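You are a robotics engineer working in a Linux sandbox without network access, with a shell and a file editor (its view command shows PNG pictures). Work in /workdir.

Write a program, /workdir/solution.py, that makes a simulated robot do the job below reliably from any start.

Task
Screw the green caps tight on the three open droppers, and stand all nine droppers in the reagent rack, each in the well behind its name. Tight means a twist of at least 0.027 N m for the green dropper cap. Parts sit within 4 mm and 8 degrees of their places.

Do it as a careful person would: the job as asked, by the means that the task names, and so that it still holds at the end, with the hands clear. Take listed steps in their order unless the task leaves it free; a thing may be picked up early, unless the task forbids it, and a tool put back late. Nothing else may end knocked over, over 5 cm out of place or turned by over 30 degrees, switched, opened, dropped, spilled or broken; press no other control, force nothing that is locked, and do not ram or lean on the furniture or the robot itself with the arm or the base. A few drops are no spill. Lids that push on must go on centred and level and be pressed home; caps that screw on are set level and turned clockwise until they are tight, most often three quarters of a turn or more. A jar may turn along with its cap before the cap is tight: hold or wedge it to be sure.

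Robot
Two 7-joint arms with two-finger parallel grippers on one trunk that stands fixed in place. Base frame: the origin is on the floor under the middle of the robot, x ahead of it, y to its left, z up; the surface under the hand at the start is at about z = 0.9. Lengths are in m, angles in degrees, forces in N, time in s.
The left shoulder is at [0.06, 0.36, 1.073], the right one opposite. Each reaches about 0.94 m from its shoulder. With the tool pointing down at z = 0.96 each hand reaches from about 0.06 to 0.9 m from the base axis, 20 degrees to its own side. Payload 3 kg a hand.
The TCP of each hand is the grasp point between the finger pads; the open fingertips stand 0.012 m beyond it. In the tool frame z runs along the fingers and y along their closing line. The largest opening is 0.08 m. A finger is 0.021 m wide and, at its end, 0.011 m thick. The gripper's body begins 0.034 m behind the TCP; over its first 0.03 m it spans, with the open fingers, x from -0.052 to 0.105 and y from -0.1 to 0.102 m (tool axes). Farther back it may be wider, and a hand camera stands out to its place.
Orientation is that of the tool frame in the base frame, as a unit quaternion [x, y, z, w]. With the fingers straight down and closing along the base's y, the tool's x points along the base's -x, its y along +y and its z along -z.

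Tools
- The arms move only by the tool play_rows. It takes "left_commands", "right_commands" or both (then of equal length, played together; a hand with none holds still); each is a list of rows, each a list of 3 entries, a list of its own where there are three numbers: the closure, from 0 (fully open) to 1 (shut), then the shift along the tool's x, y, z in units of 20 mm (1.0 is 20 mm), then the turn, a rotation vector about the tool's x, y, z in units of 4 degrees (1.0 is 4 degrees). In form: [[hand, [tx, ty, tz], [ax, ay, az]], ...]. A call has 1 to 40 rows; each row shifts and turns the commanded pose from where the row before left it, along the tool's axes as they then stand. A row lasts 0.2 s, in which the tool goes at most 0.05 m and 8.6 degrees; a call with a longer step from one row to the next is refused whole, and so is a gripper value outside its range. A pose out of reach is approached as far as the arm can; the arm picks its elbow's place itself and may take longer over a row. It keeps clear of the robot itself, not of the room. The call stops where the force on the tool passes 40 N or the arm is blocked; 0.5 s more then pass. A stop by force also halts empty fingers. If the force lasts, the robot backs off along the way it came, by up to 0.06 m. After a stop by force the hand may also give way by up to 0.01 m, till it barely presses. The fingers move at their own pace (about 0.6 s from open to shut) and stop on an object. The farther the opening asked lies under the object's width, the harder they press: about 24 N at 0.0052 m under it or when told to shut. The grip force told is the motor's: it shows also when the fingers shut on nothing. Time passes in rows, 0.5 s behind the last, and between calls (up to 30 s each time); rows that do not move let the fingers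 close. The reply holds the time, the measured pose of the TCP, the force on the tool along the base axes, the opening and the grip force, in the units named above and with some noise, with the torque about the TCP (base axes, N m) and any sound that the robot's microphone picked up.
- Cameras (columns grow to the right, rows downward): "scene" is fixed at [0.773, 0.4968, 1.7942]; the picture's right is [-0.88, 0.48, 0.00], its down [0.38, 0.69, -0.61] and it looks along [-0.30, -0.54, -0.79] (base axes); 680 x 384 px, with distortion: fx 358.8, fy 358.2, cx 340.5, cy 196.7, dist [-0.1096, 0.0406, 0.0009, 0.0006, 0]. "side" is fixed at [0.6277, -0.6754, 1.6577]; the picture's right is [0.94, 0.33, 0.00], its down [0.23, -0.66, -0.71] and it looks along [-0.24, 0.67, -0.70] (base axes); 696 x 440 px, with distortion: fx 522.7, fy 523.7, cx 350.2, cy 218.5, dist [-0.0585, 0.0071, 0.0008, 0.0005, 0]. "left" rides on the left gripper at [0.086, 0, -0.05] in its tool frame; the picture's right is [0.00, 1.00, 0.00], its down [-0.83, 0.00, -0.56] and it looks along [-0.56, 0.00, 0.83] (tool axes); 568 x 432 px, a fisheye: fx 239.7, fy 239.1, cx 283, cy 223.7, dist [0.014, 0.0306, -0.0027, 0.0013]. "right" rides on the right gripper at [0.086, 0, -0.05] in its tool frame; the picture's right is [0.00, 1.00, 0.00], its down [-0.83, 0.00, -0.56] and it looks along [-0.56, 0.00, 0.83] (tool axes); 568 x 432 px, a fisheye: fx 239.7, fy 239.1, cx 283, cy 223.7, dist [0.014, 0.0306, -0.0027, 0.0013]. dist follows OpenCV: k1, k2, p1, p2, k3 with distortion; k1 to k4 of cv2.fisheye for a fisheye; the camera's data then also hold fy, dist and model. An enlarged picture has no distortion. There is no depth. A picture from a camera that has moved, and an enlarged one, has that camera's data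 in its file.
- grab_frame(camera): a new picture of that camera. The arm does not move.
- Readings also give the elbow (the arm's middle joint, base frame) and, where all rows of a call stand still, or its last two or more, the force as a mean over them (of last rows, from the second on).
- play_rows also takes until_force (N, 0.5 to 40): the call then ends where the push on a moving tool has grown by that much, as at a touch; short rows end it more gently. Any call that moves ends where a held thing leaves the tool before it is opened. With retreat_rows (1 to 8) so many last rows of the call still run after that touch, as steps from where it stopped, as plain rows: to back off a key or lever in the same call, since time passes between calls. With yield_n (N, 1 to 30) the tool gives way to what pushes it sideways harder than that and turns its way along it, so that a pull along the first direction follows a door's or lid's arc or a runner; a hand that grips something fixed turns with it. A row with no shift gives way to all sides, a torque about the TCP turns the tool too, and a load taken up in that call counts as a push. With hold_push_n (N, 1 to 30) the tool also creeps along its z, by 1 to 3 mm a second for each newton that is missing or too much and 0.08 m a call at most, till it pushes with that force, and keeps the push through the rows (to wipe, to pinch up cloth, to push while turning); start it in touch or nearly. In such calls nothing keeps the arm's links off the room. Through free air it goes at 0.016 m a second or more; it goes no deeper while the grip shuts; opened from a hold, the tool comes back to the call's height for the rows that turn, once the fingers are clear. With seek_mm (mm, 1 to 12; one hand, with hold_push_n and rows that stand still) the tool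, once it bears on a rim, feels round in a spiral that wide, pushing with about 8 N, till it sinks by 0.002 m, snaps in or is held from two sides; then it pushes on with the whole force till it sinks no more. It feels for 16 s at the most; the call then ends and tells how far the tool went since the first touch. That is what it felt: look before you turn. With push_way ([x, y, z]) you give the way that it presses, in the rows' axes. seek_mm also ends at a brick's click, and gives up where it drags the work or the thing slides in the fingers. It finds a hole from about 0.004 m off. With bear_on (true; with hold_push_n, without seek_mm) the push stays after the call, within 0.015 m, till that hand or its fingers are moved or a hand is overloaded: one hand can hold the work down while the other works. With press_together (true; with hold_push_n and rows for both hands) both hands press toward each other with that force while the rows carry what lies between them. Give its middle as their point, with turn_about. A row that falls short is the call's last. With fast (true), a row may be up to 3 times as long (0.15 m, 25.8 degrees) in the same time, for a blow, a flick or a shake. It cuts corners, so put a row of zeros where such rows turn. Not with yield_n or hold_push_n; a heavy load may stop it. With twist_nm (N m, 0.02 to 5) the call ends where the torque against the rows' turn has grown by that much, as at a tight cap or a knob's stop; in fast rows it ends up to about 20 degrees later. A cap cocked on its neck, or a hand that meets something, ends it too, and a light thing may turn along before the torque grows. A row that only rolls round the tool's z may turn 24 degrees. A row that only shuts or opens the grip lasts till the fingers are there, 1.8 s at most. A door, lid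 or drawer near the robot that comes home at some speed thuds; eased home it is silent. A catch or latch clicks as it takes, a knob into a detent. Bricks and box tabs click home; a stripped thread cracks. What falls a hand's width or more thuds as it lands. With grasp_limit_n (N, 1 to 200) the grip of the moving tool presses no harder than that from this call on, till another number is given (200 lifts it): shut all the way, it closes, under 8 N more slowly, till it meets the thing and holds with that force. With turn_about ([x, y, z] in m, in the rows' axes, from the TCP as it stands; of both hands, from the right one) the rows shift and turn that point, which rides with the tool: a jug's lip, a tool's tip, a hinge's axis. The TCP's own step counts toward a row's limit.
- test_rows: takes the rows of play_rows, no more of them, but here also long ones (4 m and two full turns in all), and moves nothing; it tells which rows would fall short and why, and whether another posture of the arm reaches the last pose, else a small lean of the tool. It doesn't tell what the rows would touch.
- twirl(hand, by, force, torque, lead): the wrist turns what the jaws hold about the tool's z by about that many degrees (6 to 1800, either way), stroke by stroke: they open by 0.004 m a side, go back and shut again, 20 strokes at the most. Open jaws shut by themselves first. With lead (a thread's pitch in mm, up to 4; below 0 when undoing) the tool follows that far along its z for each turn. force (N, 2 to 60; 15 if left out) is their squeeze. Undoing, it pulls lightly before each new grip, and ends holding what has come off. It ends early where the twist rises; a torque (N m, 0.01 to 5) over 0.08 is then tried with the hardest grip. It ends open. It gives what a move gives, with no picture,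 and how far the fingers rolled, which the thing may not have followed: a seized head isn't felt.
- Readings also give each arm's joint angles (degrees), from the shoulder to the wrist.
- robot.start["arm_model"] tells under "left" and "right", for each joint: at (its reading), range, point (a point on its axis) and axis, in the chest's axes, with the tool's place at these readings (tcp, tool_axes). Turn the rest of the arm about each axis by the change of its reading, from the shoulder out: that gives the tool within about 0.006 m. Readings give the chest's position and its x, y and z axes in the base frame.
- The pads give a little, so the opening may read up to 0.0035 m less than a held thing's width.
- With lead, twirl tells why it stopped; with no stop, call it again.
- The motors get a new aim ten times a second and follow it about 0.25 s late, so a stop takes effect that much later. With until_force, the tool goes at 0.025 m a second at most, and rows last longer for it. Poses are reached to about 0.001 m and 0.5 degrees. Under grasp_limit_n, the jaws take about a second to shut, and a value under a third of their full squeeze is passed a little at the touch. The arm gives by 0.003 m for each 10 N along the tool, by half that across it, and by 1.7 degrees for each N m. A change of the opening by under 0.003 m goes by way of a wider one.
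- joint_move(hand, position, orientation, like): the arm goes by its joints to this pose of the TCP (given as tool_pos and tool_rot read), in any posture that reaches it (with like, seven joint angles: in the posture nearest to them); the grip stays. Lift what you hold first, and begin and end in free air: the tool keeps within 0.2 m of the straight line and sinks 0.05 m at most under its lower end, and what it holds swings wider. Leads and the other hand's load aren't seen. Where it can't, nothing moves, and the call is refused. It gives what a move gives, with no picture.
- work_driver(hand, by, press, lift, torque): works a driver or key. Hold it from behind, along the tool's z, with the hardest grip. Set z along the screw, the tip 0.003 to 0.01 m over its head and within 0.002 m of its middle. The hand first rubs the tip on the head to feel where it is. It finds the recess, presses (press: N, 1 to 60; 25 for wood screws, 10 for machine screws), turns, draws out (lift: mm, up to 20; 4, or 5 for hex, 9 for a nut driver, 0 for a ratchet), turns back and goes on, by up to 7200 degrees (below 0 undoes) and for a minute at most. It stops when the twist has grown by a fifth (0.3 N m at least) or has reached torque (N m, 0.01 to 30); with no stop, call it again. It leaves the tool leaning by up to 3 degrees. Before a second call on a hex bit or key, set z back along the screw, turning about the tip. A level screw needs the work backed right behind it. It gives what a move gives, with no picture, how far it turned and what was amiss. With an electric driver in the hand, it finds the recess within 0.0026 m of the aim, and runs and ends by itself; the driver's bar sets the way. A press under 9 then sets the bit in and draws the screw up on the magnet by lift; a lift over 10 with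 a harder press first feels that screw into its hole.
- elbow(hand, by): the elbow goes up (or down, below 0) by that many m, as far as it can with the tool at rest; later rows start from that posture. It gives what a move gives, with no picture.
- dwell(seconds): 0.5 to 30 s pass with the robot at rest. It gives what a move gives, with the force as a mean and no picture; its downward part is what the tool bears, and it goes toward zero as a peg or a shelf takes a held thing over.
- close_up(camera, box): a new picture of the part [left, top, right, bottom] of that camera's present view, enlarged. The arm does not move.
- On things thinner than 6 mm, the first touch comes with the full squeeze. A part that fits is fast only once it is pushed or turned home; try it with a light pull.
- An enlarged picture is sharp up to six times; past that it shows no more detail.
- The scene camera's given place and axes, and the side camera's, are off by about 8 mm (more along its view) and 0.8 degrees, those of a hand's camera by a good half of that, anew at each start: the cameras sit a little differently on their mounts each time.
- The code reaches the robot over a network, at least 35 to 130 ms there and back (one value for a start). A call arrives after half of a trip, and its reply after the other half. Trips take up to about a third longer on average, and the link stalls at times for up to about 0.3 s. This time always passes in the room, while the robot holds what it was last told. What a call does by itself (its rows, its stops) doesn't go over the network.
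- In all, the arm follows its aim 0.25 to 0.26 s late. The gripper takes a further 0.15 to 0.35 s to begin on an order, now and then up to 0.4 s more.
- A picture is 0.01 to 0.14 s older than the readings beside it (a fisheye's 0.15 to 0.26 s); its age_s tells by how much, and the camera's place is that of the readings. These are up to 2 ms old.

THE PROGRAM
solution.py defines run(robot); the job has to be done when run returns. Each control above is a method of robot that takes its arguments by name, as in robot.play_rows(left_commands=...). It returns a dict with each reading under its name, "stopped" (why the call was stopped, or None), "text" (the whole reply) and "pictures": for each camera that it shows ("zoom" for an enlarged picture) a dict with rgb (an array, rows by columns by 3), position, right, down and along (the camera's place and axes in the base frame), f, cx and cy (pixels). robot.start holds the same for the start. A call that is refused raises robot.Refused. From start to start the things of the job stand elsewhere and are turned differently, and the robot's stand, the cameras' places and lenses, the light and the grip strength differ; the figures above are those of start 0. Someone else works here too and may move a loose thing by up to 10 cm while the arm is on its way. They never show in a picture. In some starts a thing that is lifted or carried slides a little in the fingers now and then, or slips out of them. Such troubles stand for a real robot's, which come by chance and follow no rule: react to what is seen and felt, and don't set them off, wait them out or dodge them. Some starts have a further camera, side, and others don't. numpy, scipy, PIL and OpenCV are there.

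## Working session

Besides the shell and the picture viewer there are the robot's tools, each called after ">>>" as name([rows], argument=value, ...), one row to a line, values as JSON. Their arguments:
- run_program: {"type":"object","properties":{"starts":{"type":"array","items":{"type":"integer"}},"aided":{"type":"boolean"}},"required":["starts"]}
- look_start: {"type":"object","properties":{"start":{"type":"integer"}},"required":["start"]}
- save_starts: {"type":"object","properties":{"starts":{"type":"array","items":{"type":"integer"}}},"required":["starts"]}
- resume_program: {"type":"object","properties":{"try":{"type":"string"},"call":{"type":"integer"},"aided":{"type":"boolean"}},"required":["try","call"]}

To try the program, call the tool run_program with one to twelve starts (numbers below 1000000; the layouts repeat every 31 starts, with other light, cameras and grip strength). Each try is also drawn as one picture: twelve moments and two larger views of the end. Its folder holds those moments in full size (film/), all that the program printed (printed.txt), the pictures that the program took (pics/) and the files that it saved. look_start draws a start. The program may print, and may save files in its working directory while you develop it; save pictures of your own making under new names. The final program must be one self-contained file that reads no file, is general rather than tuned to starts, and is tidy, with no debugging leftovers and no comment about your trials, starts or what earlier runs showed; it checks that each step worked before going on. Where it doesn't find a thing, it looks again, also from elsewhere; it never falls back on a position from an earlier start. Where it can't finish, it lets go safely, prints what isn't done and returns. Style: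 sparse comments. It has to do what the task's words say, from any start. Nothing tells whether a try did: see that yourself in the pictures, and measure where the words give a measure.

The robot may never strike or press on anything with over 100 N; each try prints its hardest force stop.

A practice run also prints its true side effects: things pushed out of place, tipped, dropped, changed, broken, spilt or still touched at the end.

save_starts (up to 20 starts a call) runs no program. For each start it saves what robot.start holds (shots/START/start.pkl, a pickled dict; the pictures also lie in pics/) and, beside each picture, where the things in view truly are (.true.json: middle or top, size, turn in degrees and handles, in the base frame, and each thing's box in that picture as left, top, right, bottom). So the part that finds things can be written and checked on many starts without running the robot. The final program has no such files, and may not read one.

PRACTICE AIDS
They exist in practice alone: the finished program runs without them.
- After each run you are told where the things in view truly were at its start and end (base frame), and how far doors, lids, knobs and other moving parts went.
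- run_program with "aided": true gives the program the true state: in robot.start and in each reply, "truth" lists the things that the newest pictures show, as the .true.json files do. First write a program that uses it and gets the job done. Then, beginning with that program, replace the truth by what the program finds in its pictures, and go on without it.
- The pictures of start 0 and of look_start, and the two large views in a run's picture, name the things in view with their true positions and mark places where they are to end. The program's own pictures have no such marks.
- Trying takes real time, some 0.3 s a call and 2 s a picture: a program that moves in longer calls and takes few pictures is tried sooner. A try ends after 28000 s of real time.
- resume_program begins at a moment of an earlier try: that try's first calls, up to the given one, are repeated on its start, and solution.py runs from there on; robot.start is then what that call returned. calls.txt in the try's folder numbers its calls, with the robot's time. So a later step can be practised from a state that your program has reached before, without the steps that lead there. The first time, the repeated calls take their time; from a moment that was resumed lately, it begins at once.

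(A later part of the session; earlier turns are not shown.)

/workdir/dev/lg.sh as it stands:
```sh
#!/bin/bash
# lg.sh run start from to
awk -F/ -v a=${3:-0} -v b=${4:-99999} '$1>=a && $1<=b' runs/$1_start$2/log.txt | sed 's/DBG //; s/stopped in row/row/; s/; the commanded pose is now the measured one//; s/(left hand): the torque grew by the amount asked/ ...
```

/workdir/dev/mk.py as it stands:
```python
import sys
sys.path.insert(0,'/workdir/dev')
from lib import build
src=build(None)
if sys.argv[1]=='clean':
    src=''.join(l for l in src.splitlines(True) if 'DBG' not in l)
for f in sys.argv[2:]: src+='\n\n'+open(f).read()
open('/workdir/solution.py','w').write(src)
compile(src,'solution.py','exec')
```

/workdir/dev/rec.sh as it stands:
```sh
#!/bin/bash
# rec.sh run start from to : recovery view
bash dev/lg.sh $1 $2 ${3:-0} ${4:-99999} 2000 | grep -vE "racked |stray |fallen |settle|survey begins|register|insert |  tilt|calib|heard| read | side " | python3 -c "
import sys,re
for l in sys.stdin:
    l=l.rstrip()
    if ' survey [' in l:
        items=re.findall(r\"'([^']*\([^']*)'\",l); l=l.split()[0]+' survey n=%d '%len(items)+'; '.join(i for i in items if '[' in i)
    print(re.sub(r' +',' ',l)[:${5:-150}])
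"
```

```bash
cd /workdir; for s in 107 110 56; do echo == $s; bash dev/rec.sh 029 $s 60 9999 140 | grep -E "Looking|RESULT|INJ|survey n|set down|examine" | sed 's/g.cap at //g'; done | cut -c1-130 | head -110
```

```text
== 107
96/44 INJECTED DROP (0.802, 0.256) 0.0
137/77 survey n=12 (0.802, 0.182) 0.85 [-0. -0. -1.]
192/93 set down True [0.4823 0.169 0.9199] [-0.82 -0.47 -0.34] 30 -50 0.7
232/126 survey n=12 (0.476, 0.165) 0.70 [0.87 0.5 0. ]
256/129 examine (0.476, 0.166) 30 30 0.52 1.0
264/133 examine (0.477, 0.165) 30 210 0.59 0.9629629629629629
306/155 set down True [0.4699 0.167 0.9022] [ 0.08 -0.15 0.99] 120 -50 0.3
350/189 survey n=12 
350/189 RESULT cap ok 3 252
400/201 INJECTED DROP (0.469, 0.169) 0.0
440/234 survey n=12 
440/234 RESULT cap ok 1 39
531/278 survey n=12 (0.802, 0.213) 0.68 [0.35 0.94 0. ]
558/281 examine (0.802, 0.213) 68 70 0.55 1.0
566/285 examine (0.803, 0.213) 69 -75 0.57 1.0
566/285 INJECTED flip
604/307 set down True [0.5742 0.2622 0.9013] [0.3 0.3 0.91] -135 -50 -3.1
652/342 survey n=12 (0.575, 0.263) 0.97 [-0. -0. -1.]
710/360 set down True [0.5793 0.3257 0.9172] [-0.37 -0.91 -0.17] -112 30 1.0
756/394 survey n=12 (0.575, 0.317) 0.87 [0.37 0.93 0. ]
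786/397 examine (0.575, 0.316) 67 68 0.67 1.0
794/401 examine (0.576, 0.318) 66 248 0.67 0.7777777777777778
829/420 set down True [0.5732 0.267 0.9016] [ 0.04 -0.17 0.98] -75 30 -0.2
874/454 survey n=12 
874/454 RESULT flip ok 4 382
== 110
90/40 INJECTED DROP (0.817, 0.083) 0.85
130/73 survey n=12 
130/73 RESULT cap ok 1 40
177/84 INJECTED DROP (0.732, 0.140) 0.0
217/116 survey n=12 (0.708, 0.156) 0.74 [-0.71 0.71 0. ]
242/119 examine (0.708, 0.156) 134 315 0.53 1.0
245/121 examine (0.708, 0.156) 134 -10 0.43 1.0
250/124 examine (0.708, 0.156) 135 280 0.58 1.0
286/141 set down True [0.4376 0.2622 0.911 ] [-0.92 0.38 0. ] -22 -25 0.4
326/174 survey n=12 (0.426, 0.267) 0.71 [-0.9 0.44 0. ]
354/177 examine (0.426, 0.267) 157 154 0.59 0.8888888888888888
387/193 set down True [0.4437 0.018 0.9029] [-0.25 0.07 0.97] 165 30 0.0
440/228 survey n=12 
440/228 RESULT cap ok 3 262
489/238 INJECTED DROP (0.445, 0.018) 0.71
529/271 survey n=12 (0.611, 0.117) 0.88 [0.14 0.99 0. ]
560/274 examine (0.611, 0.116) 83 82 0.76 1.0
560/274 INJECTED flip
595/290 set down True [0.3982 0.0961 0.9006] [-0. 0. 1.] 98 0 0.6
630/309 set down True [0.4522 0.2521 0.9102] [ 0.36 -0.2 0.91] 150 -50 5.8
671/342 survey n=12 (0.447, 0.256) 0.88 [-0. -0. -1.]
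710/349 Looking again: the left hand was stopped on its way down.
755/383 survey n=12 (0.447, 0.255) 0.86 [-0. -0. -1.]
815/397 set down True [0.4342 0.2646 0.9164] [-0.91 0.37 -0.18] 158 30 0.1
861/432 survey n=12 (0.423, 0.265) 0.71 [-0.9 0.43 0. ]
895/435 examine (0.423, 0.265) 157 155 0.59 0.9259259259259259
934/452 set down True [0.4508 0.2516 0.9019] [ 0.17 -0.04 0.99] 165 -50 0.2
976/485 survey n=12 
976/485 RESULT flip ok 5 486
== 56
94/42 INJECTED DROP (0.763, 0.110) 0.98
139/76 survey n=12 
139/76 RESULT cap ok 1 43
183/86 INJECTED DROP (0.459, 0.141) 0.0
222/118 survey n=12 (0.452, 0.152) 0.67 [-0.89 0.45 0. ]
248/121 examine (0.451, 0.152) 155 153 0.55 0.9259259259259259
284/137 set down True [0.4607 0.1405 0.901 ] [-0.15 0.09 0.98] 150 30 -0.8
330/172 survey n=12 
330/172 RESULT cap ok 2 146
380/185 INJECTED DROP (0.463, 0.140) 0.08
422/218 survey n=12 (0.464, 0.133) 0.70 [0.95 0.32 0. ]
455/221 examine (0.464, 0.133) 22 19 0.63 1.0
464/225 examine (0.464, 0.132) 22 199 0.57 0.8888888888888888
464/225 INJECTED flip
499/242 set down True [0.46 0.1401 0.9026] [0.16 0.06 0.98] 22 30 0.8
541/275 survey n=12 (0.460, 0.140) 0.82 [-0. -0. -1.]
598/288 set down True [0.4617 0.1266 0.9167] [-0.13 0.98 -0.17] 98 30 -0.1
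644/323 survey n=12 (0.461, 0.139) 0.71 [-0.11 0.99 0. ]
670/326 examine (0.460, 0.138) 97 96 0.61 1.0
701/343 set down True [0.4601 0.14 0.9016] [-0.02 0.17 0.99] 98 30 -0.3
746/377 survey n=12 
746/377 RESULT flip ok 4 364
```

```bash
cd /workdir; bash dev/lg.sh 029 110 671 800 200 | grep -vE "survey \[|stray|fallen"; sed -n 342,352p runs/029_start110/calls.txt; ls runs/029_start110; grep -h "stopped on" runs/0*/log.txt | wc -l;  grep -B3 "stopped on" runs/02[3-9]*/log.txt | grep -E "grasp|stopped" | cut -c1-170
```

```text
671/342 grasp g.cap at (0.447, 0.256) left -45.0 -50.0 0.024 0.0 -0.021 [-0. -0. -1.] [ -7. -19.]
705/346 inspect g.cap at (0.447, 0.256) [-0.1  0.2  0. ] 0.53 1.0
710/349 Looking again: the left hand was stopped on its way down.
710/350 survey begins 7
755/383 grasp g.cap at (0.447, 0.255) right 135.0 -50.0 0.024 0.0 -0.021 [-0. -0. -1.] [ -8. -18.]
792/387 inspect g.cap at (0.447, 0.255) [-0.6 -0.7  0. ] 0.53 1.0
798/391   width 0.0196 [-0.5 -0.1 -0.6]
342 670.9 s joint_move
343 701.6 s play_rows
344 703.8 s play_rows
345 705.1 s play_rows
346 705.1 s close_up
347 706.4 s play_rows
348 708.0 s play_rows
349 709.7 s play_rows
350 710.5 s play_rows
351 712.5 s play_rows
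352 715.3 s play_rows
calls.txt
film
film.png
log.txt
mount.pkl
pics
printed.txt
solution.py
truth.json
13
runs/024_start13/log.txt-1055/597 DBG grasp green open dropper at (0.525, 0.063) left 17.014 0.0 0.0 -0.016 [0.96 0.29 0.  ] [ 1. 36.]
runs/024_start13/log.txt:1065/603 Looking again: the left hand was stopped on its way down.
runs/024_start13/log.txt-1133/640 DBG grasp green open dropper at (0.524, 0.064) left 18.773 -50.0 0.0 -0.016 [0.95 0.32 0.  ] [ 0. 37.]
runs/024_start13/log.txt:1142/646 Looking again: the left hand was stopped on its way down.
runs/024_start5/log.txt-1274/709 DBG grasp yellow capped dropper at (0.610, -0.326) right 121.79 -40.0 0.0 -0.016 [ 0.53 -0.85  0.  ] [ -7. -19.]
runs/024_start5/log.txt:1299/714 Looking again: the right hand was stopped on its way down.
runs/024_start5/log.txt-1443/807 DBG grasp yellow capped dropper at (0.610, -0.326) right -58.188 25.0 0.0 -0.016 [ 0.53 -0.85  0.  ] [ -7. -19.]
runs/024_start5/log.txt:1467/811 Looking again: the right hand was stopped on its way down.
runs/025_start43/log.txt-250/116 DBG grasp green cap at (0.779, 0.095) left -165.0 0.0 0.0 0.012 [0. 0. 1.] [ 7. 24.]
runs/025_start43/log.txt:266/124 Looking again: the left hand was stopped on its way down.
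runs/025_start54/log.txt-1315/684 DBG grasp yellow capped dropper at (0.495, -0.215) right 315.992 25.0 0.0 -0.016 [-0.72  0.69  0.  ] [36. 17.]
runs/025_start54/log.txt:1328/691 Looking again: the right hand was stopped on its way down.
runs/025_start54/log.txt-1538/795 DBG grasp yellow capped dropper at (0.495, -0.214) left 315.9 25.0 0.0 -0.016 [-0.72  0.7   0.  ] [ -7. -18.]
runs/025_start54/log.txt:1558/803 Looking again: the left hand was stopped on its way down.
runs/026_start54/log.txt-1198/583 DBG grasp yellow capped dropper at (0.607, -0.321) right 73.223 15.0 0.045 -20.0 -0.01 [ 0.06 -1.    0.  ] [ -6. -19.]
runs/026_start54/log.txt:1241/591 Looking again: the right hand was stopped on its way down.
runs/026_start54/log.txt-1556/758 DBG grasp yellow capped dropper at (0.588, -0.323) right 74.376 25.0 0.045 -20.0 -0.022 [ 0.08 -1.    0.  ] [ -7. -18.]
runs/026_start54/log.txt:1597/764 Looking again: the right hand was stopped on its way down.
runs/029_start110/log.txt-671/342 DBG grasp green cap at (0.447, 0.256) left -45.0 -50.0 0.024 0.0 -0.021 [-0. -0. -1.] [ -7. -19.]
runs/029_start110/log.txt:710/349 Looking again: the left hand was stopped on its way down.
runs/029_start112/log.txt-572/314 DBG grasp green cap at (0.830, 0.016) right -150.0 -30.0 0.024 0.0 -0.035 [0. 0. 1.] [ -7. -18.]
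runs/029_start112/log.txt:606/321 setup the right hand was stopped on its way down
```

```bash
cd /workdir; python3 dev/mk.py clean; cp solution.py tmp/clean_030.py; cp -r src tmp/src_030; grep -c DBG solution.py; df -h /workdir | tail -1
```

```text
0
/dev/vda        252G  3.8G   78G   5% /
```

>>> run_program(starts=[113,114,115,116,117,118,119,120,121,122,123,124])

```text
start 113: the program ran to its end; ended at 2777 s after 1405 calls; force stops 0; side effects: none; picture: runs/030_start113/film.png
truly, at the start (base frame, m): thiosulfate dropper middle [0.643, 0.309, 0.941], turned -97.0 degrees; alkalinity dye dropper middle [0.652, 0.23, 0.941], turned -70.0 degrees; acid titrant dropper middle [0.64, 0.15, 0.941], turned -85.0 degrees; dpd buffer dropper middle [0.589, 0.003, 0.94], turned -94.0 degrees; dpd dye dropper middle [0.656, -0.161, 0.94], turned 59.0 degrees; phenol red dropper middle [0.509, -0.066, 0.94], turned -152.0 degrees; calcium buffer dropper middle [0.757, 0.057, 0.94], turned -80.0 degrees; calcium dye dropper middle [0.647, 0.0, 0.94], turned -95.0 degrees; edta titrant dropper middle [0.712, -0.04, 0.94], turned -111.0 degrees; green dropper cap middle [0.804, 0.159, 0.913], turned 93.0 degrees; green dropper cap middle [0.705, 0.072, 0.913], turned -77.0 degrees; green dropper cap middle [0.766, -0.002, 0.913], turned 68.0 degrees; yellow dropper cap middle [0.656, -0.161, 0.971], turned 59.0 degrees; blue dropper cap middle [0.712, -0.04, 0.971], turned -111.0 degrees; red dropper cap middle [0.509, -0.066, 0.971], turned -152.0 degrees; photometer vial middle [0.54, -0.22, 0.936], turned -90.0 degrees
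truly, at the end (base frame, m): thiosulfate dropper middle [0.409, -0.097, 0.947], turned -88.0 degrees; alkalinity dye dropper middle [0.42, 0.062, 0.94], turned -169.0 degrees; acid titrant dropper middle [0.409, -0.209, 0.947], turned -84.0 degrees; dpd buffer dropper middle [0.41, -0.267, 0.947], turned -117.0 degrees; dpd dye dropper middle [0.41, -0.323, 0.947], turned -23.0 degrees; phenol red dropper middle [0.347, -0.125, 0.947], turned 171.0 degrees; calcium buffer dropper middle [0.348, -0.182, 0.947], turned -132.0 degrees; calcium dye dropper middle [0.347, -0.239, 0.947], turned -42.0 degrees; edta titrant dropper middle [0.347, -0.295, 0.947], turned -88.0 degrees; green dropper cap middle [0.409, -0.209, 0.979], turned 165.0 degrees; green dropper cap middle [0.409, -0.097, 0.979], turned 58.0 degrees; green dropper cap middle [0.766, -0.002, 0.913], turned 68.0 degrees; yellow dropper cap middle [0.41, -0.323, 0.978], turned -23.0 degrees; sample cup middle [0.53, 0.65, 0.939], turned -90.0 degrees; spare paper towel middle [0.34, -0.68, 0.9]; blue dropper cap middle [0.347, -0.295, 0.978], turned -88.0 degrees
truly, parts that move: power button slides from 0 (shut) to 3 (open) mm: -0 at the start, -0 to -0 on the way, -0 at the end; zero button slides from 0 (shut) to 3 (open) mm: -0 at the start, -0 to -0 on the way, -0 at the end; photometer lid turns from 0 (shut) to 88 (open) degrees: 0 at the start, 0 to 0 on the way, 0 at the end; read button slides from 0 (shut) to 3 (open) mm: -0 at the start, -0 to -0 on the way, -0 at the end
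Looking again: the right hand was stopped on its way down.
Looking again: the left hand was stopped on its way down.
Looking again: the left hand was stopped on its way down.
Looking again: the left hand was stopped on its way down.
Looking again: the left hand was stopped on its way down.
Looking again: the right hand was stopped on its way down.
Looking again: the right hand was stopped on its way down.
Looking again: the left hand was stopped on its way down.
Looking again: the right hand was stopped on its way down.
Looking again: the left hand was stopped on its way down.
Looking again: the left hand was stopped on its way down.
Looking again: the right hand was stopped on its way down.
Looking again: the right hand was stopped on its way down.
Looking again: the left hand was stopped on its way down.
Looking again: no further dropper is to be seen or got at.
Looking again: no further dropper is to be seen or got at.
Looking again: no further dropper is to be seen or got at.
Looking again: no further dropper is to be seen or got at.
Looking again: no further dropper is to be seen or got at.
Looking again: no further dropper is to be seen or got at.
Looking again: no further dropper is to be seen or got at.
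Looking again: no further dropper is to be seen or got at.
Looking again: no further dropper is to be seen or got at.
Looking again: no further dropper is to be seen or got at.
Looking again: no further dropper is to be seen or got at.
Looking again: no further dropper is to be seen or got at.
Looking again: no further dropper is to be seen or got at.
Looking again: no further dropper is to be seen or got at.
Not done: 1 of the three green caps not screwed tight.
Not in the rack: ALKALINITY DYE

start 114: the program ran to its end; ended at 903 s after 471 calls; force stops 0; side effects: none; picture: runs/030_start114/film.png
truly, at the start (base frame, m): thiosulfate dropper middle [0.638, 0.326, 0.941], turned -36.0 degrees; alkalinity dye dropper middle [0.659, 0.215, 0.941], turned 170.0 degrees; acid titrant dropper middle [0.639, 0.148, 0.941], turned -86.0 degrees; dpd buffer dropper middle [0.658, -0.017, 0.94], turned -43.0 degrees; dpd dye dropper middle [0.603, -0.218, 0.94], turned -78.0 degrees; phenol red dropper middle [0.522, -0.091, 0.94], turned -61.0 degrees; calcium buffer dropper middle [0.636, -0.07, 0.94], turned 23.0 degrees; calcium dye dropper middle [0.695, -0.111, 0.94], turned -70.0 degrees; edta titrant dropper middle [0.757, -0.145, 0.94], turned -99.0 degrees; green dropper cap middle [0.787, 0.239, 0.913], turned -107.0 degrees; green dropper cap middle [0.79, 0.196, 0.913], turned -110.0 degrees; green dropper cap middle [0.725, 0.06, 0.913], turned -65.0 degrees; yellow dropper cap middle [0.603, -0.218, 0.971], turned -78.0 degrees; red dropper cap middle [0.522, -0.091, 0.971], turned -61.0 degrees; photometer vial middle [0.54, -0.22, 0.936], turned -90.0 degrees; photometer vial middle [0.53, -0.29, 0.936], turned -90.0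 degrees
truly, at the end (base frame, m): thiosulfate dropper middle [0.409, -0.095, 0.947], turned -89.0 degrees; alkalinity dye dropper middle [0.409, -0.153, 0.947], turned -97.0 degrees; acid titrant dropper middle [0.409, -0.21, 0.947], turned -49.0 degrees; dpd buffer dropper middle [0.409, -0.267, 0.947], turned -141.0 degrees; dpd dye dropper middle [0.409, -0.323, 0.947], turned -86.0 degrees; phenol red dropper middle [0.347, -0.125, 0.947], turned -106.0 degrees; calcium buffer dropper middle [0.347, -0.182, 0.947], turned -14.0 degrees; calcium dye dropper middle [0.348, -0.239, 0.947], turned -24.0 degrees; edta titrant dropper middle [0.348, -0.296, 0.947], turned -61.0 degrees; green dropper cap middle [0.409, -0.21, 0.979], turned -96.0 degrees; green dropper cap middle [0.409, -0.153, 0.979], turned 70.0 degrees; green dropper cap middle [0.409, -0.095, 0.979], turned 8.0 degrees; yellow dropper cap middle [0.409, -0.323, 0.978], turned -86.0 degrees; sample cup middle [0.53, 0.65, 0.939], turned -90.0 degrees; spare paper towel middle [0.34, -0.68, 0.9]; blue dropper cap middle [0.348, -0.296, 0.978], turned -61.0 degrees
truly, parts that move: power button slides from 0 (shut) to 3 (open) mm: -0 at the start, -0 to -0 on the way, -0 at the end; zero button slides from 0 (shut) to 3 (open) mm: -0 at the start, -0 to -0 on the way, -0 at the end; read button slides from 0 (shut) to 3 (open) mm: -0 at the start, -0 to -0 on the way, -0 at the end; photometer lid turns from 0 (shut) to 88 (open) degrees: 0 at the start, 0 to 0 on the way, 0 at the end
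The three green caps are tight, and all nine droppers stand in their wells.

start 115: the program ran to its end; ended at 952 s after 525 calls; force stops 0; side effects: none; picture: runs/030_start115/film.png
truly, at the start (base frame, m): thiosulfate dropper middle [0.69, 0.21, 0.941], turned -102.0 degrees; alkalinity dye dropper middle [0.702, 0.13, 0.941], turned -70.0 degrees; acid titrant dropper middle [0.69, 0.048, 0.941], turned -95.0 degrees; dpd buffer dropper middle [0.705, -0.143, 0.94], turned -152.0 degrees; dpd dye dropper middle [0.589, -0.253, 0.94], turned -67.0 degrees; phenol red dropper middle [0.725, -0.059, 0.94], turned 180.0 degrees; calcium buffer dropper middle [0.714, -0.21, 0.94], turned -82.0 degrees; calcium dye dropper middle [0.772, -0.093, 0.94], turned -70.0 degrees; edta titrant dropper middle [0.828, -0.163, 0.94], turned -86.0 degrees; green dropper cap middle [0.787, 0.142, 0.913], turned -120.0 degrees; green dropper cap middle [0.858, 0.071, 0.913], turned -126.0 degrees; green dropper cap middle [0.832, -0.055, 0.913], turned -77.0 degrees; yellow dropper cap middle [0.589, -0.253, 0.971], turned -67.0 degrees; photometer vial middle [0.59, -0.32, 0.936], turned -90.0 degrees; photometer vial middle [0.58, -0.39, 0.936], turned -90.0 degrees; reagent rack middle [0.418, -0.31, 0.915], turned -90.0 degrees
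truly, at the end (base frame, m): thiosulfate dropper middle [0.46, -0.195, 0.947], turned -66.0 degrees; alkalinity dye dropper middle [0.459, -0.252, 0.947], turned -139.0 degrees; acid titrant dropper middle [0.46, -0.31, 0.947], turned -93.0 degrees; dpd buffer dropper middle [0.459, -0.367, 0.947], turned 125.0 degrees; dpd dye dropper middle [0.459, -0.423, 0.947], turned -111.0 degrees; phenol red dropper middle [0.398, -0.225, 0.947], turned -98.0 degrees; calcium buffer dropper middle [0.398, -0.282, 0.947], turned -135.0 degrees; calcium dye dropper middle [0.398, -0.337, 0.947], turned -55.0 degrees; edta titrant dropper middle [0.397, -0.396, 0.947], turned -56.0 degrees; green dropper cap middle [0.46, -0.195, 0.979], turned -9.0 degrees; green dropper cap middle [0.46, -0.31, 0.979], turned -90.0 degrees; green dropper cap middle [0.459, -0.252, 0.979], turned 55.0 degrees; blue dropper cap middle [0.397, -0.396, 0.978], turned -56.0 degrees; yellow dropper cap middle [0.459, -0.423, 0.978], turned -111.0 degrees; yellow dropper cap middle [0.459, -0.367, 0.978], turned 125.0 degrees; blue dropper cap middle [0.398, -0.337, 0.978], turned -55.0 degrees
truly, parts that move: zero button slides from 0 (shut) to 3 (open) mm: -0 at the start, -0 to -0 on the way, -0 at the end; photometer lid turns from 0 (shut) to 88 (open) degrees: 0 at the start, 0 to 0 on the way, 0 at the end; power button slides from 0 (shut) to 3 (open) mm: -0 at the start, -0 to -0 on the way, -0 at the end
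The three green caps are tight, and all nine droppers stand in their wells.

start 116: the program ran to its end; ended at 1456 s after 711 calls; force stops 0; side effects: none; picture: runs/030_start116/film.png
truly, at the start (base frame, m): thiosulfate dropper middle [0.577, 0.245, 0.94], turned -42.0 degrees; alkalinity dye dropper middle [0.652, 0.08, 0.941], turned -70.0 degrees; acid titrant dropper middle [0.64, 0.0, 0.941], turned -85.0 degrees; dpd buffer dropper middle [0.607, -0.208, 0.94], turned -53.0 degrees; dpd dye dropper middle [0.55, -0.266, 0.94], turned -70.0 degrees; phenol red dropper middle [0.619, -0.118, 0.94], turned -102.0 degrees; calcium buffer dropper middle [0.756, -0.107, 0.94], turned -62.0 degrees; calcium dye dropper middle [0.736, -0.21, 0.94], turned -120.0 degrees; edta titrant dropper middle [0.675, -0.175, 0.94], turned -141.0 degrees; green dropper cap middle [0.815, 0.065, 0.913], turned -76.0 degrees; green dropper cap middle [0.825, 0.003, 0.913], turned -98.0 degrees; green dropper cap middle [0.737, 0.026, 0.913], turned -91.0 degrees; yellow dropper cap middle [0.55, -0.266, 0.971], turned -70.0 degrees; yellow dropper cap middle [0.607, -0.208, 0.971], turned -53.0 degrees; chlorine comparator middle [0.528, -0.146, 0.947], turned -96.0 degrees; red dropper cap middle [0.619, -0.118, 0.971], turned -102.0 degrees
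truly, at the end (base frame, m): thiosulfate dropper middle [0.41, -0.247, 0.947], turned 105.0 degrees; alkalinity dye dropper middle [0.41, -0.303, 0.947], turned -101.0 degrees; acid titrant dropper middle [0.409, -0.361, 0.947], turned -54.0 degrees; dpd buffer dropper middle [0.41, -0.418, 0.947], turned -106.0 degrees; dpd dye dropper middle [0.409, -0.473, 0.947], turned -115.0 degrees; phenol red dropper middle [0.348, -0.275, 0.947], turned -86.0 degrees; calcium buffer dropper middle [0.348, -0.332, 0.947], turned 35.0 degrees; calcium dye dropper middle [0.348, -0.388, 0.947], turned -154.0 degrees; edta titrant dropper middle [0.348, -0.446, 0.947], turned -81.0 degrees; green dropper cap middle [0.41, -0.303, 0.979], turned -72.0 degrees; green dropper cap middle [0.409, -0.361, 0.979], turned -135.0 degrees; green dropper cap middle [0.41, -0.247, 0.979], turned -177.0 degrees; yellow dropper cap middle [0.409, -0.473, 0.978], turned -115.0 degrees; blue dropper cap middle [0.348, -0.446, 0.978], turned -81.0 degrees; yellow dropper cap middle [0.41, -0.418, 0.978], turned -106.0 degrees; blue dropper cap middle [0.348, -0.388, 0.978], turned -154.0 degrees
truly, parts that move: photometer lid turns from 0 (shut) to 88 (open) degrees: 0 at the start, 0 to 0 on the way, 0 at the end; zero button slides from 0 (shut) to 3 (open) mm: -0 at the start, -0 to -0 on the way, -0 at the end; top left test bench drawer slides from 0 (shut) to 655 (open) mm: 0 at the start, 0 to 0 on the way, 0 at the end; power button slides from 0 (shut) to 3 (open) mm: -0 at the start, -0 to -0 on the way, -0 at the end
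Looking again: a move was stopped: stopped in row 7 (left hand): the held thing left the tool; the commanded pose is now the measured one.
Looking again: the green open dropper at (0.426, 0.210) does not reach the counter.
The three green caps are tight, and all nine droppers stand in their wells.

start 117: the program ran to its end; ended at 873 s after 475 calls; force stops 0; side effects: none; picture: runs/030_start117/film.png
truly, at the start (base frame, m): thiosulfate dropper middle [0.643, 0.202, 0.941], turned -52.0 degrees; alkalinity dye dropper middle [0.652, 0.13, 0.941], turned -70.0 degrees; acid titrant dropper middle [0.605, -0.043, 0.94], turned -56.0 degrees; dpd buffer dropper middle [0.626, -0.112, 0.94], turned -103.0 degrees; dpd dye dropper middle [0.607, -0.262, 0.94], turned 105.0 degrees; phenol red dropper middle [0.693, -0.183, 0.94], turned -72.0 degrees; calcium buffer dropper middle [0.77, -0.049, 0.94], turned -58.0 degrees; calcium dye dropper middle [0.727, -0.124, 0.94], turned -93.0 degrees; edta titrant dropper middle [0.726, -0.265, 0.94], turned -75.0 degrees; green dropper cap middle [0.736, 0.07, 0.913], turned -72.0 degrees; green dropper cap middle [0.834, 0.075, 0.913], turned -116.0 degrees; green dropper cap middle [0.82, 0.011, 0.913], turned -123.0 degrees; yellow dropper cap middle [0.607, -0.262, 0.971], turned 105.0 degrees; photometer vial middle [0.54, -0.32, 0.936], turned -90.0 degrees; photometer vial middle [0.53, -0.39, 0.936], turned -90.0 degrees; reagent rack middle [0.368, -0.31, 0.915], turned -90.0 degrees
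truly, at the end (base frame, m): thiosulfate dropper middle [0.409, -0.196, 0.947], turned -46.0 degrees; alkalinity dye dropper middle [0.41, -0.253, 0.947], turned -93.0 degrees; acid titrant dropper middle [0.409, -0.31, 0.947], turned -67.0 degrees; dpd buffer dropper middle [0.409, -0.366, 0.947], turned -95.0 degrees; dpd dye dropper middle [0.41, -0.423, 0.947], turned -68.0 degrees; phenol red dropper middle [0.347, -0.224, 0.947], turned -132.0 degrees; calcium buffer dropper middle [0.348, -0.281, 0.947], turned 99.0 degrees; calcium dye dropper middle [0.348, -0.338, 0.947], turned 177.0 degrees; edta titrant dropper middle [0.348, -0.396, 0.947], turned -14.0 degrees; green dropper cap middle [0.409, -0.31, 0.979], turned -1.0 degrees; green dropper cap middle [0.409, -0.196, 0.979], turned -74.0 degrees; green dropper cap middle [0.41, -0.253, 0.979], turned -4.0 degrees; yellow dropper cap middle [0.41, -0.423, 0.978], turned -68.0 degrees; blue dropper cap middle [0.348, -0.396, 0.978], turned -14.0 degrees; yellow dropper cap middle [0.409, -0.366, 0.978], turned -95.0 degrees; blue dropper cap middle [0.348, -0.338, 0.978], turned 177.0 degrees
truly, parts that move: photometer lid turns from 0 (shut) to 88 (open) degrees: 0 at the start, 0 to 0 on the way, 0 at the end; zero button slides from 0 (shut) to 3 (open) mm: -0 at the start, -0 to -0 on the way, -0 at the end; power button slides from 0 (shut) to 3 (open) mm: -0 at the start, -0 to -0 on the way, -0 at the end
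The three green caps are tight, and all nine droppers stand in their wells.

start 118: the program ran to its end; ended at 960 s after 527 calls; force stops 0; side effects: none; picture: runs/030_start118/film.png
truly, at the start (base frame, m): thiosulfate dropper middle [0.64, 0.26, 0.941], turned -102.0 degrees; alkalinity dye dropper middle [0.649, 0.16, 0.941], turned 39.0 degrees; acid titrant dropper middle [0.637, 0.097, 0.941], turned -87.0 degrees; dpd buffer dropper middle [0.703, -0.134, 0.94], turned 165.0 degrees; dpd dye dropper middle [0.52, -0.202, 0.94], turned -58.0 degrees; phenol red dropper middle [0.598, -0.001, 0.94], turned -106.0 degrees; calcium buffer dropper middle [0.693, 0.017, 0.94], turned -141.0 degrees; calcium dye dropper middle [0.615, -0.138, 0.94], turned -85.0 degrees; edta titrant dropper middle [0.746, -0.25, 0.94], turned -111.0 degrees; green dropper cap middle [0.801, 0.186, 0.913], turned -78.0 degrees; green dropper cap middle [0.793, 0.018, 0.913], turned -33.0 degrees; green dropper cap middle [0.763, 0.111, 0.913], turned -111.0 degrees; yellow dropper cap middle [0.52, -0.202, 0.971], turned -58.0 degrees; blue dropper cap middle [0.615, -0.138, 0.971], turned -85.0 degrees; yellow dropper cap middle [0.703, -0.134, 0.971], turned 165.0 degrees; paper towel middle [0.595, 0.18, 0.9]
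truly, at the end (base frame, m): thiosulfate dropper middle [0.409, -0.146, 0.947], turned -95.0 degrees; alkalinity dye dropper middle [0.41, -0.203, 0.947], turned -51.0 degrees; acid titrant dropper middle [0.41, -0.261, 0.947], turned -102.0 degrees; dpd buffer dropper middle [0.409, -0.316, 0.947], turned 68.0 degrees; dpd dye dropper middle [0.41, -0.373, 0.947], turned -28.0 degrees; phenol red dropper middle [0.348, -0.176, 0.947], turned -143.0 degrees; calcium buffer dropper middle [0.348, -0.233, 0.947], turned -20.0 degrees; calcium dye dropper middle [0.348, -0.288, 0.947], turned -86.0 degrees; edta titrant dropper middle [0.348, -0.346, 0.947], turned 9.0 degrees; green dropper cap middle [0.409, -0.146, 0.979], turned -64.0 degrees; green dropper cap middle [0.41, -0.203, 0.979], turned 8.0 degrees; green dropper cap middle [0.41, -0.261, 0.979], turned -53.0 degrees; yellow dropper cap middle [0.41, -0.373, 0.978], turned -28.0 degrees; blue dropper cap middle [0.348, -0.346, 0.978], turned 9.0 degrees; sample cup middle [0.53, 0.6, 0.939], turned -90.0 degrees; yellow dropper cap middle [0.409, -0.316, 0.978], turned 68.0 degrees
truly, parts that move: zero button slides from 0 (shut) to 3 (open) mm: -0 at the start, -0 to -0 on the way, -0 at the end; power button slides from 0 (shut) to 3 (open) mm: -0 at the start, -0 to -0 on the way, -0 at the end; photometer lid turns from 0 (shut) to 88 (open) degrees: 0 at the start, 0 to 0 on the way, 0 at the end; read button slides from 0 (shut) to 3 (open) mm: -0 at the start, -0 to -0 on the way, -0 at the end
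The three green caps are tight, and all nine droppers stand in their wells.

start 119: the program ran to its end; ended at 938 s after 493 calls; force stops 1, the hardest at 40 N; side effects: none; picture: runs/030_start119/film.png
truly, at the start (base frame, m): thiosulfate dropper middle [0.651, 0.25, 0.941], turned -45.0 degrees; alkalinity dye dropper middle [0.662, 0.195, 0.941], turned 174.0 degrees; acid titrant dropper middle [0.64, 0.1, 0.941], turned -85.0 degrees; dpd buffer dropper middle [0.517, -0.158, 0.94], turned 23.0 degrees; dpd dye dropper middle [0.611, -0.16, 0.94], turned -117.0 degrees; phenol red dropper middle [0.66, -0.015, 0.94], turned -85.0 degrees; calcium buffer dropper middle [0.768, -0.022, 0.94], turned -119.0 degrees; calcium dye dropper middle [0.792, -0.24, 0.94], turned 100.0 degrees; edta titrant dropper middle [0.773, -0.134, 0.94], turned -105.0 degrees; green dropper cap middle [0.627, 0.353, 0.913], turned -56.0 degrees; green dropper cap middle [0.818, 0.08, 0.913], turned -20.0 degrees; green dropper cap middle [0.848, 0.022, 0.913], turned -117.0 degrees; yellow dropper cap middle [0.611, -0.16, 0.971], turned -117.0 degrees; yellow dropper cap middle [0.517, -0.158, 0.971], turned 23.0 degrees; photometer vial middle [0.54, -0.27, 0.936], turned -90.0 degrees; photometer vial middle [0.53, -0.34, 0.936], turned -90.0 degrees
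truly, at the end (base frame, m): thiosulfate dropper middle [0.41, -0.146, 0.947], turned -105.0 degrees; alkalinity dye dropper middle [0.41, -0.203, 0.947], turned -89.0 degrees; acid titrant dropper middle [0.409, -0.26, 0.947], turned -138.0 degrees; dpd buffer dropper middle [0.41, -0.317, 0.947], turned 21.0 degrees; dpd dye dropper middle [0.409, -0.375, 0.947], turned -125.0 degrees; phenol red dropper middle [0.348, -0.175, 0.947], turned -83.0 degrees; calcium buffer dropper middle [0.347, -0.232, 0.947], turned -88.0 degrees; calcium dye dropper middle [0.347, -0.288, 0.947], turned 123.0 degrees; edta titrant dropper middle [0.348, -0.346, 0.947], turned -105.0 degrees; green dropper cap middle [0.409, -0.26, 0.979], turned 16.0 degrees; green dropper cap middle [0.41, -0.146, 0.979], turned 106.0 degrees; green dropper cap middle [0.41, -0.203, 0.979], turned -111.0 degrees; yellow dropper cap middle [0.409, -0.375, 0.978], turned -125.0 degrees; blue dropper cap middle [0.348, -0.346, 0.978], turned -105.0 degrees; sample cup middle [0.53, 0.6, 0.939], turned -90.0 degrees; yellow dropper cap middle [0.41, -0.317, 0.978], turned 21.0 degrees
truly, parts that move: zero button slides from 0 (shut) to 3 (open) mm: -0 at the start, -0 to -0 on the way, -0 at the end; power button slides from 0 (shut) to 3 (open) mm: -0 at the start, -0 to -0 on the way, -0 at the end; photometer lid turns from 0 (shut) to 88 (open) degrees: 0 at the start, 0 to 0 on the way, 0 at the end; read button slides from 0 (shut) to 3 (open) mm: -0 at the start, -0 to -0 on the way, -0 at the end
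The three green caps are tight, and all nine droppers stand in their wells.

start 120: the program ran to its end; ended at 893 s after 489 calls; force stops 0; side effects: none; picture: runs/030_start120/film.png
truly, at the start (base frame, m): thiosulfate dropper middle [0.61, 0.314, 0.94], turned -154.0 degrees; alkalinity dye dropper middle [0.721, 0.132, 0.941], turned 128.0 degrees; acid titrant dropper middle [0.693, 0.048, 0.941], turned -84.0 degrees; dpd buffer dropper middle [0.649, -0.071, 0.94], turned -48.0 degrees; dpd dye dropper middle [0.572, -0.168, 0.94], turned -92.0 degrees; phenol red dropper middle [0.742, -0.193, 0.94], turned -76.0 degrees; calcium buffer dropper middle [0.712, -0.057, 0.94], turned -125.0 degrees; calcium dye dropper middle [0.83, -0.261, 0.94], turned -4.0 degrees; edta titrant dropper middle [0.785, -0.313, 0.94], turned -136.0 degrees; green dropper cap middle [0.793, 0.229, 0.913], turned -102.0 degrees; green dropper cap middle [0.85, -0.037, 0.913], turned -98.0 degrees; green dropper cap middle [0.792, 0.108, 0.913], turned -66.0 degrees; pH comparator middle [0.622, 0.394, 0.947], turned -82.0 degrees; yellow dropper cap middle [0.572, -0.168, 0.971], turned -92.0 degrees; spa sample bottle cap middle [0.8, 0.41, 1.023], turned -84.0 degrees; pool sample bottle cap middle [0.72, 0.53, 1.023], turned -84.0 degrees
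truly, at the end (base frame, m): thiosulfate dropper middle [0.46, -0.196, 0.947], turned -125.0 degrees; alkalinity dye dropper middle [0.459, -0.253, 0.947], turned -144.0 degrees; acid titrant dropper middle [0.459, -0.311, 0.947], turned -107.0 degrees; dpd buffer dropper middle [0.46, -0.367, 0.947], turned -130.0 degrees; dpd dye dropper middle [0.459, -0.425, 0.947], turned -159.0 degrees; phenol red dropper middle [0.397, -0.225, 0.947], turned -121.0 degrees; calcium buffer dropper middle [0.398, -0.282, 0.947], turned -80.0 degrees; calcium dye dropper middle [0.397, -0.338, 0.947], turned -94.0 degrees; edta titrant dropper middle [0.398, -0.396, 0.947], turned -46.0 degrees; green dropper cap middle [0.46, -0.196, 0.979], turned 46.0 degrees; green dropper cap middle [0.459, -0.253, 0.979], turned 0.0 degrees; green dropper cap middle [0.459, -0.311, 0.979], turned 164.0 degrees; blue dropper cap middle [0.398, -0.396, 0.978], turned -46.0 degrees; yellow dropper cap middle [0.459, -0.425, 0.978], turned -159.0 degrees; yellow dropper cap middle [0.46, -0.367, 0.978], turned -130.0 degrees; blue dropper cap middle [0.397, -0.338, 0.978], turned -94.0 degrees
truly, parts that move: zero button slides from 0 (shut) to 3 (open) mm: -0 at the start, -0 to -0 on the way, -0 at the end; photometer lid turns from 0 (shut) to 88 (open) degrees: 0 at the start, 0 to 0 on the way, 0 at the end; power button slides from 0 (shut) to 3 (open) mm: -0 at the start, -0 to -0 on the way, -0 at the end
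The three green caps are tight, and all nine droppers stand in their wells.

start 121: the program ran to its end; ended at 975 s after 533 calls; force stops 0; side effects: none; picture: runs/030_start121/film.png
truly, at the start (base frame, m): thiosulfate dropper middle [0.599, 0.24, 0.94], turned -177.0 degrees; alkalinity dye dropper middle [0.653, 0.078, 0.941], turned -74.0 degrees; acid titrant dropper middle [0.64, 0.0, 0.941], turned -85.0 degrees; dpd buffer dropper middle [0.607, -0.186, 0.94], turned -103.0 degrees; dpd dye dropper middle [0.543, -0.24, 0.94], turned 161.0 degrees; phenol red dropper middle [0.639, -0.11, 0.94], turned -82.0 degrees; calcium buffer dropper middle [0.693, -0.237, 0.94], turned 53.0 degrees; calcium dye dropper middle [0.641, -0.243, 0.94], turned -64.0 degrees; edta titrant dropper middle [0.684, -0.323, 0.94], turned -104.0 degrees; green dropper cap middle [0.739, 0.174, 0.913], turned -86.0 degrees; green dropper cap middle [0.732, -0.013, 0.913], turned -59.0 degrees; green dropper cap middle [0.75, -0.149, 0.913], turned -66.0 degrees; yellow dropper cap middle [0.543, -0.24, 0.971], turned 161.0 degrees; spa sample bottle cap middle [0.75, 0.36, 1.023], turned -84.0 degrees; blue dropper cap middle [0.641, -0.243, 0.971], turned -64.0 degrees; yellow dropper cap middle [0.607, -0.186, 0.971], turned -103.0 degrees
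truly, at the end (base frame, m): thiosulfate dropper middle [0.409, -0.245, 0.947], turned 122.0 degrees; alkalinity dye dropper middle [0.409, -0.303, 0.947], turned -52.0 degrees; acid titrant dropper middle [0.411, -0.36, 0.947], turned -102.0 degrees; dpd buffer dropper middle [0.409, -0.416, 0.947], turned -58.0 degrees; dpd dye dropper middle [0.41, -0.474, 0.947], turned 95.0 degrees; phenol red dropper middle [0.348, -0.273, 0.947], turned -150.0 degrees; calcium buffer dropper middle [0.347, -0.333, 0.947], turned -82.0 degrees; calcium dye dropper middle [0.347, -0.389, 0.947], turned -86.0 degrees; edta titrant dropper middle [0.348, -0.447, 0.947], turned -14.0 degrees; green dropper cap middle [0.409, -0.245, 0.979], turned -72.0 degrees; green dropper cap middle [0.411, -0.36, 0.979], turned -74.0 degrees; green dropper cap middle [0.409, -0.303, 0.979], turned -170.0 degrees; yellow dropper cap middle [0.41, -0.474, 0.978], turned 95.0 degrees; blue dropper cap middle [0.348, -0.447, 0.978], turned -14.0 degrees; yellow dropper cap middle [0.409, -0.416, 0.978], turned -58.0 degrees; blue dropper cap middle [0.347, -0.389, 0.978], turned -86.0 degrees
truly, parts that move: photometer lid turns from 0 (shut) to 88 (open) degrees: 0 at the start, 0 to 0 on the way, 0 at the end; zero button slides from 0 (shut) to 3 (open) mm: -0 at the start, -0 to -0 on the way, -0 at the end; top left test bench drawer slides from 0 (shut) to 655 (open) mm: 0 at the start, 0 to 0 on the way, 0 at the end; power button slides from 0 (shut) to 3 (open) mm: -0 at the start, -0 to -0 on the way, -0 at the end
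The three green caps are tight, and all nine droppers stand in their wells.

start 122: the program ran to its end; ended at 946 s after 512 calls; force stops 0; side effects: none; picture: runs/030_start122/film.png
truly, at the start (base frame, m): thiosulfate dropper middle [0.566, 0.292, 0.94], turned -84.0 degrees; alkalinity dye dropper middle [0.652, 0.13, 0.941], turned -70.0 degrees; acid titrant dropper middle [0.703, -0.041, 0.94], turned -84.0 degrees; dpd buffer dropper middle [0.542, -0.255, 0.94], turned -96.0 degrees; dpd dye dropper middle [0.613, -0.271, 0.94], turned -24.0 degrees; phenol red dropper middle [0.642, -0.038, 0.94], turned -78.0 degrees; calcium buffer dropper middle [0.681, -0.107, 0.94], turned -57.0 degrees; calcium dye dropper middle [0.799, -0.262, 0.94], turned -96.0 degrees; edta titrant dropper middle [0.715, -0.321, 0.94], turned -79.0 degrees; green dropper cap middle [0.717, 0.263, 0.913], turned -107.0 degrees; green dropper cap middle [0.74, 0.164, 0.913], turned -111.0 degrees; green dropper cap middle [0.75, -0.019, 0.913], turned -107.0 degrees; yellow dropper cap middle [0.542, -0.255, 0.971], turned -96.0 degrees; yellow dropper cap middle [0.613, -0.271, 0.971], turned -24.0 degrees; photometer vial middle [0.54, -0.32, 0.936], turned -90.0 degrees; chlorine comparator middle [0.528, -0.096, 0.947], turned -96.0 degrees
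truly, at the end (base frame, m): thiosulfate dropper middle [0.409, -0.195, 0.947], turned -62.0 degrees; alkalinity dye dropper middle [0.408, -0.252, 0.947], turned -95.0 degrees; acid titrant dropper middle [0.409, -0.311, 0.947], turned 72.0 degrees; dpd buffer dropper middle [0.41, -0.366, 0.947], turned -89.0 degrees; dpd dye dropper middle [0.408, -0.423, 0.947], turned 37.0 degrees; phenol red dropper middle [0.347, -0.225, 0.947], turned -153.0 degrees; calcium buffer dropper middle [0.347, -0.282, 0.947], turned -19.0 degrees; calcium dye dropper middle [0.346, -0.337, 0.947], turned -163.0 degrees; edta titrant dropper middle [0.348, -0.396, 0.947], turned -1.0 degrees; green dropper cap middle [0.409, -0.195, 0.979], turned 9.0 degrees; green dropper cap middle [0.408, -0.252, 0.979], turned -23.0 degrees; green dropper cap middle [0.409, -0.311, 0.979], turned 137.0 degrees; yellow dropper cap middle [0.408, -0.423, 0.978], turned 37.0 degrees; blue dropper cap middle [0.348, -0.396, 0.978], turned -1.0 degrees; yellow dropper cap middle [0.41, -0.366, 0.978], turned -89.0 degrees; blue dropper cap middle [0.346, -0.337, 0.978], turned -163.0 degrees
truly, parts that move: photometer lid turns from 0 (shut) to 88 (open) degrees: 0 at the start, 0 to 0 on the way, 0 at the end; zero button slides from 0 (shut) to 3 (open) mm: -0 at the start, -0 to -0 on the way, -0 at the end; power button slides from 0 (shut) to 3 (open) mm: -0 at the start, -0 to -0 on the way, -0 at the end
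The three green caps are tight, and all nine droppers stand in their wells.

start 123: the program ran to its end; ended at 941 s after 508 calls; force stops 0; side effects: none; picture: runs/030_start123/film.png
truly, at the start (base frame, m): thiosulfate dropper middle [0.625, 0.214, 0.941], turned 79.0 degrees; alkalinity dye dropper middle [0.655, 0.129, 0.941], turned -64.0 degrees; acid titrant dropper middle [0.64, 0.05, 0.941], turned -85.0 degrees; dpd buffer dropper middle [0.689, -0.267, 0.94], turned -58.0 degrees; dpd dye dropper middle [0.622, -0.134, 0.94], turned -27.0 degrees; phenol red dropper middle [0.697, -0.098, 0.94], turned -67.0 degrees; calcium buffer dropper middle [0.768, -0.058, 0.94], turned -54.0 degrees; calcium dye dropper middle [0.626, -0.052, 0.94], turned -65.0 degrees; edta titrant dropper middle [0.812, -0.319, 0.94], turned -60.0 degrees; green dropper cap middle [0.732, 0.126, 0.913], turned 62.0 degrees; green dropper cap middle [0.704, -0.039, 0.913], turned -96.0 degrees; green dropper cap middle [0.807, 0.01, 0.913], turned -74.0 degrees; yellow dropper cap middle [0.622, -0.134, 0.971], turned -27.0 degrees; photometer vial middle [0.54, -0.32, 0.936], turned -90.0 degrees; yellow dropper cap middle [0.689, -0.267, 0.971], turned -58.0 degrees; chlorine comparator middle [0.528, -0.096, 0.947], turned -96.0 degrees
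truly, at the end (base frame, m): thiosulfate dropper middle [0.409, -0.196, 0.947], turned 107.0 degrees; alkalinity dye dropper middle [0.409, -0.253, 0.947], turned -89.0 degrees; acid titrant dropper middle [0.41, -0.31, 0.947], turned -129.0 degrees; dpd buffer dropper middle [0.409, -0.367, 0.947], turned -58.0 degrees; dpd dye dropper middle [0.409, -0.423, 0.947], turned -50.0 degrees; phenol red dropper middle [0.348, -0.224, 0.947], turned -111.0 degrees; calcium buffer dropper middle [0.347, -0.282, 0.947], turned 29.0 degrees; calcium dye dropper middle [0.347, -0.338, 0.947], turned -110.0 degrees; edta titrant dropper middle [0.347, -0.395, 0.947], turned -75.0 degrees; green dropper cap middle [0.409, -0.196, 0.979], turned -91.0 degrees; green dropper cap middle [0.409, -0.253, 0.979], turned -84.0 degrees; green dropper cap middle [0.41, -0.31, 0.979], turned -20.0 degrees; yellow dropper cap middle [0.409, -0.423, 0.978], turned -50.0 degrees; blue dropper cap middle [0.347, -0.395, 0.978], turned -75.0 degrees; yellow dropper cap middle [0.409, -0.367, 0.978], turned -58.0 degrees; blue dropper cap middle [0.347, -0.338, 0.978], turned -110.0 degrees
truly, parts that move: photometer lid turns from 0 (shut) to 88 (open) degrees: 0 at the start, 0 to 0 on the way, 0 at the end; zero button slides from 0 (shut) to 3 (open) mm: -0 at the start, -0 to -0 on the way, -0 at the end; power button slides from 0 (shut) to 3 (open) mm: -0 at the start, -0 to -0 on the way, -0 at the end
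The three green caps are tight, and all nine droppers stand in their wells.

start 124: the program ran to its end; ended at 956 s after 530 calls; force stops 0; side effects: none; picture: runs/030_start124/film.png
truly, at the start (base frame, m): thiosulfate dropper middle [0.659, 0.276, 0.941], turned -76.0 degrees; alkalinity dye dropper middle [0.652, 0.18, 0.941], turned -70.0 degrees; acid titrant dropper middle [0.778, 0.026, 0.94], turned -51.0 degrees; dpd buffer dropper middle [0.547, -0.194, 0.94], turned 129.0 degrees; dpd dye dropper middle [0.608, -0.095, 0.94], turned -114.0 degrees; phenol red dropper middle [0.685, -0.147, 0.94], turned -87.0 degrees; calcium buffer dropper middle [0.642, 0.015, 0.94], turned -106.0 degrees; calcium dye dropper middle [0.652, -0.034, 0.94], turned -81.0 degrees; edta titrant dropper middle [0.68, -0.209, 0.94], turned -70.0 degrees; green dropper cap middle [0.784, 0.197, 0.913], turned -106.0 degrees; green dropper cap middle [0.731, 0.109, 0.913], turned -113.0 degrees; green dropper cap middle [0.809, 0.095, 0.913], turned -72.0 degrees; blue dropper cap middle [0.642, 0.015, 0.971], turned -106.0 degrees; yellow dropper cap middle [0.547, -0.194, 0.971], turned 129.0 degrees; paper towel middle [0.595, 0.18, 0.9]; photometer vial middle [0.54, -0.27, 0.936], turned -90.0 degrees
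truly, at the end (base frame, m): thiosulfate dropper middle [0.409, -0.146, 0.947], turned -99.0 degrees; alkalinity dye dropper middle [0.41, -0.202, 0.947], turned -64.0 degrees; acid titrant dropper middle [0.411, -0.259, 0.947], turned -97.0 degrees; dpd buffer dropper middle [0.409, -0.317, 0.947], turned -119.0 degrees; dpd dye dropper middle [0.41, -0.374, 0.947], turned -138.0 degrees; phenol red dropper middle [0.348, -0.174, 0.947], turned 4.0 degrees; calcium buffer dropper middle [0.347, -0.232, 0.947], turned -174.0 degrees; calcium dye dropper middle [0.348, -0.288, 0.947], turned -142.0 degrees; edta titrant dropper middle [0.348, -0.344, 0.947], turned -71.0 degrees; green dropper cap middle [0.409, -0.146, 0.979], turned -93.0 degrees; green dropper cap middle [0.41, -0.202, 0.979], turned -3.0 degrees; green dropper cap middle [0.411, -0.259, 0.979], turned 172.0 degrees; yellow dropper cap middle [0.41, -0.374, 0.978], turned -138.0 degrees; blue dropper cap middle [0.348, -0.344, 0.978], turned -71.0 degrees; sample cup middle [0.53, 0.6, 0.939], turned -90.0 degrees; yellow dropper cap middle [0.409, -0.317, 0.978], turned -119.0 degrees
truly, parts that move: zero button slides from 0 (shut) to 3 (open) mm: -0 at the start, -0 to -0 on the way, -0 at the end; power button slides from 0 (shut) to 3 (open) mm: -0 at the start, -0 to -0 on the way, -0 at the end; photometer lid turns from 0 (shut) to 88 (open) degrees: 0 at the start, 0 to 0 on the way, 0 at the end; read button slides from 0 (shut) to 3 (open) mm: -0 at the start, -0 to -0 on the way, -0 at the end
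The three green caps are tight, and all nine droppers stand in their wells.
```

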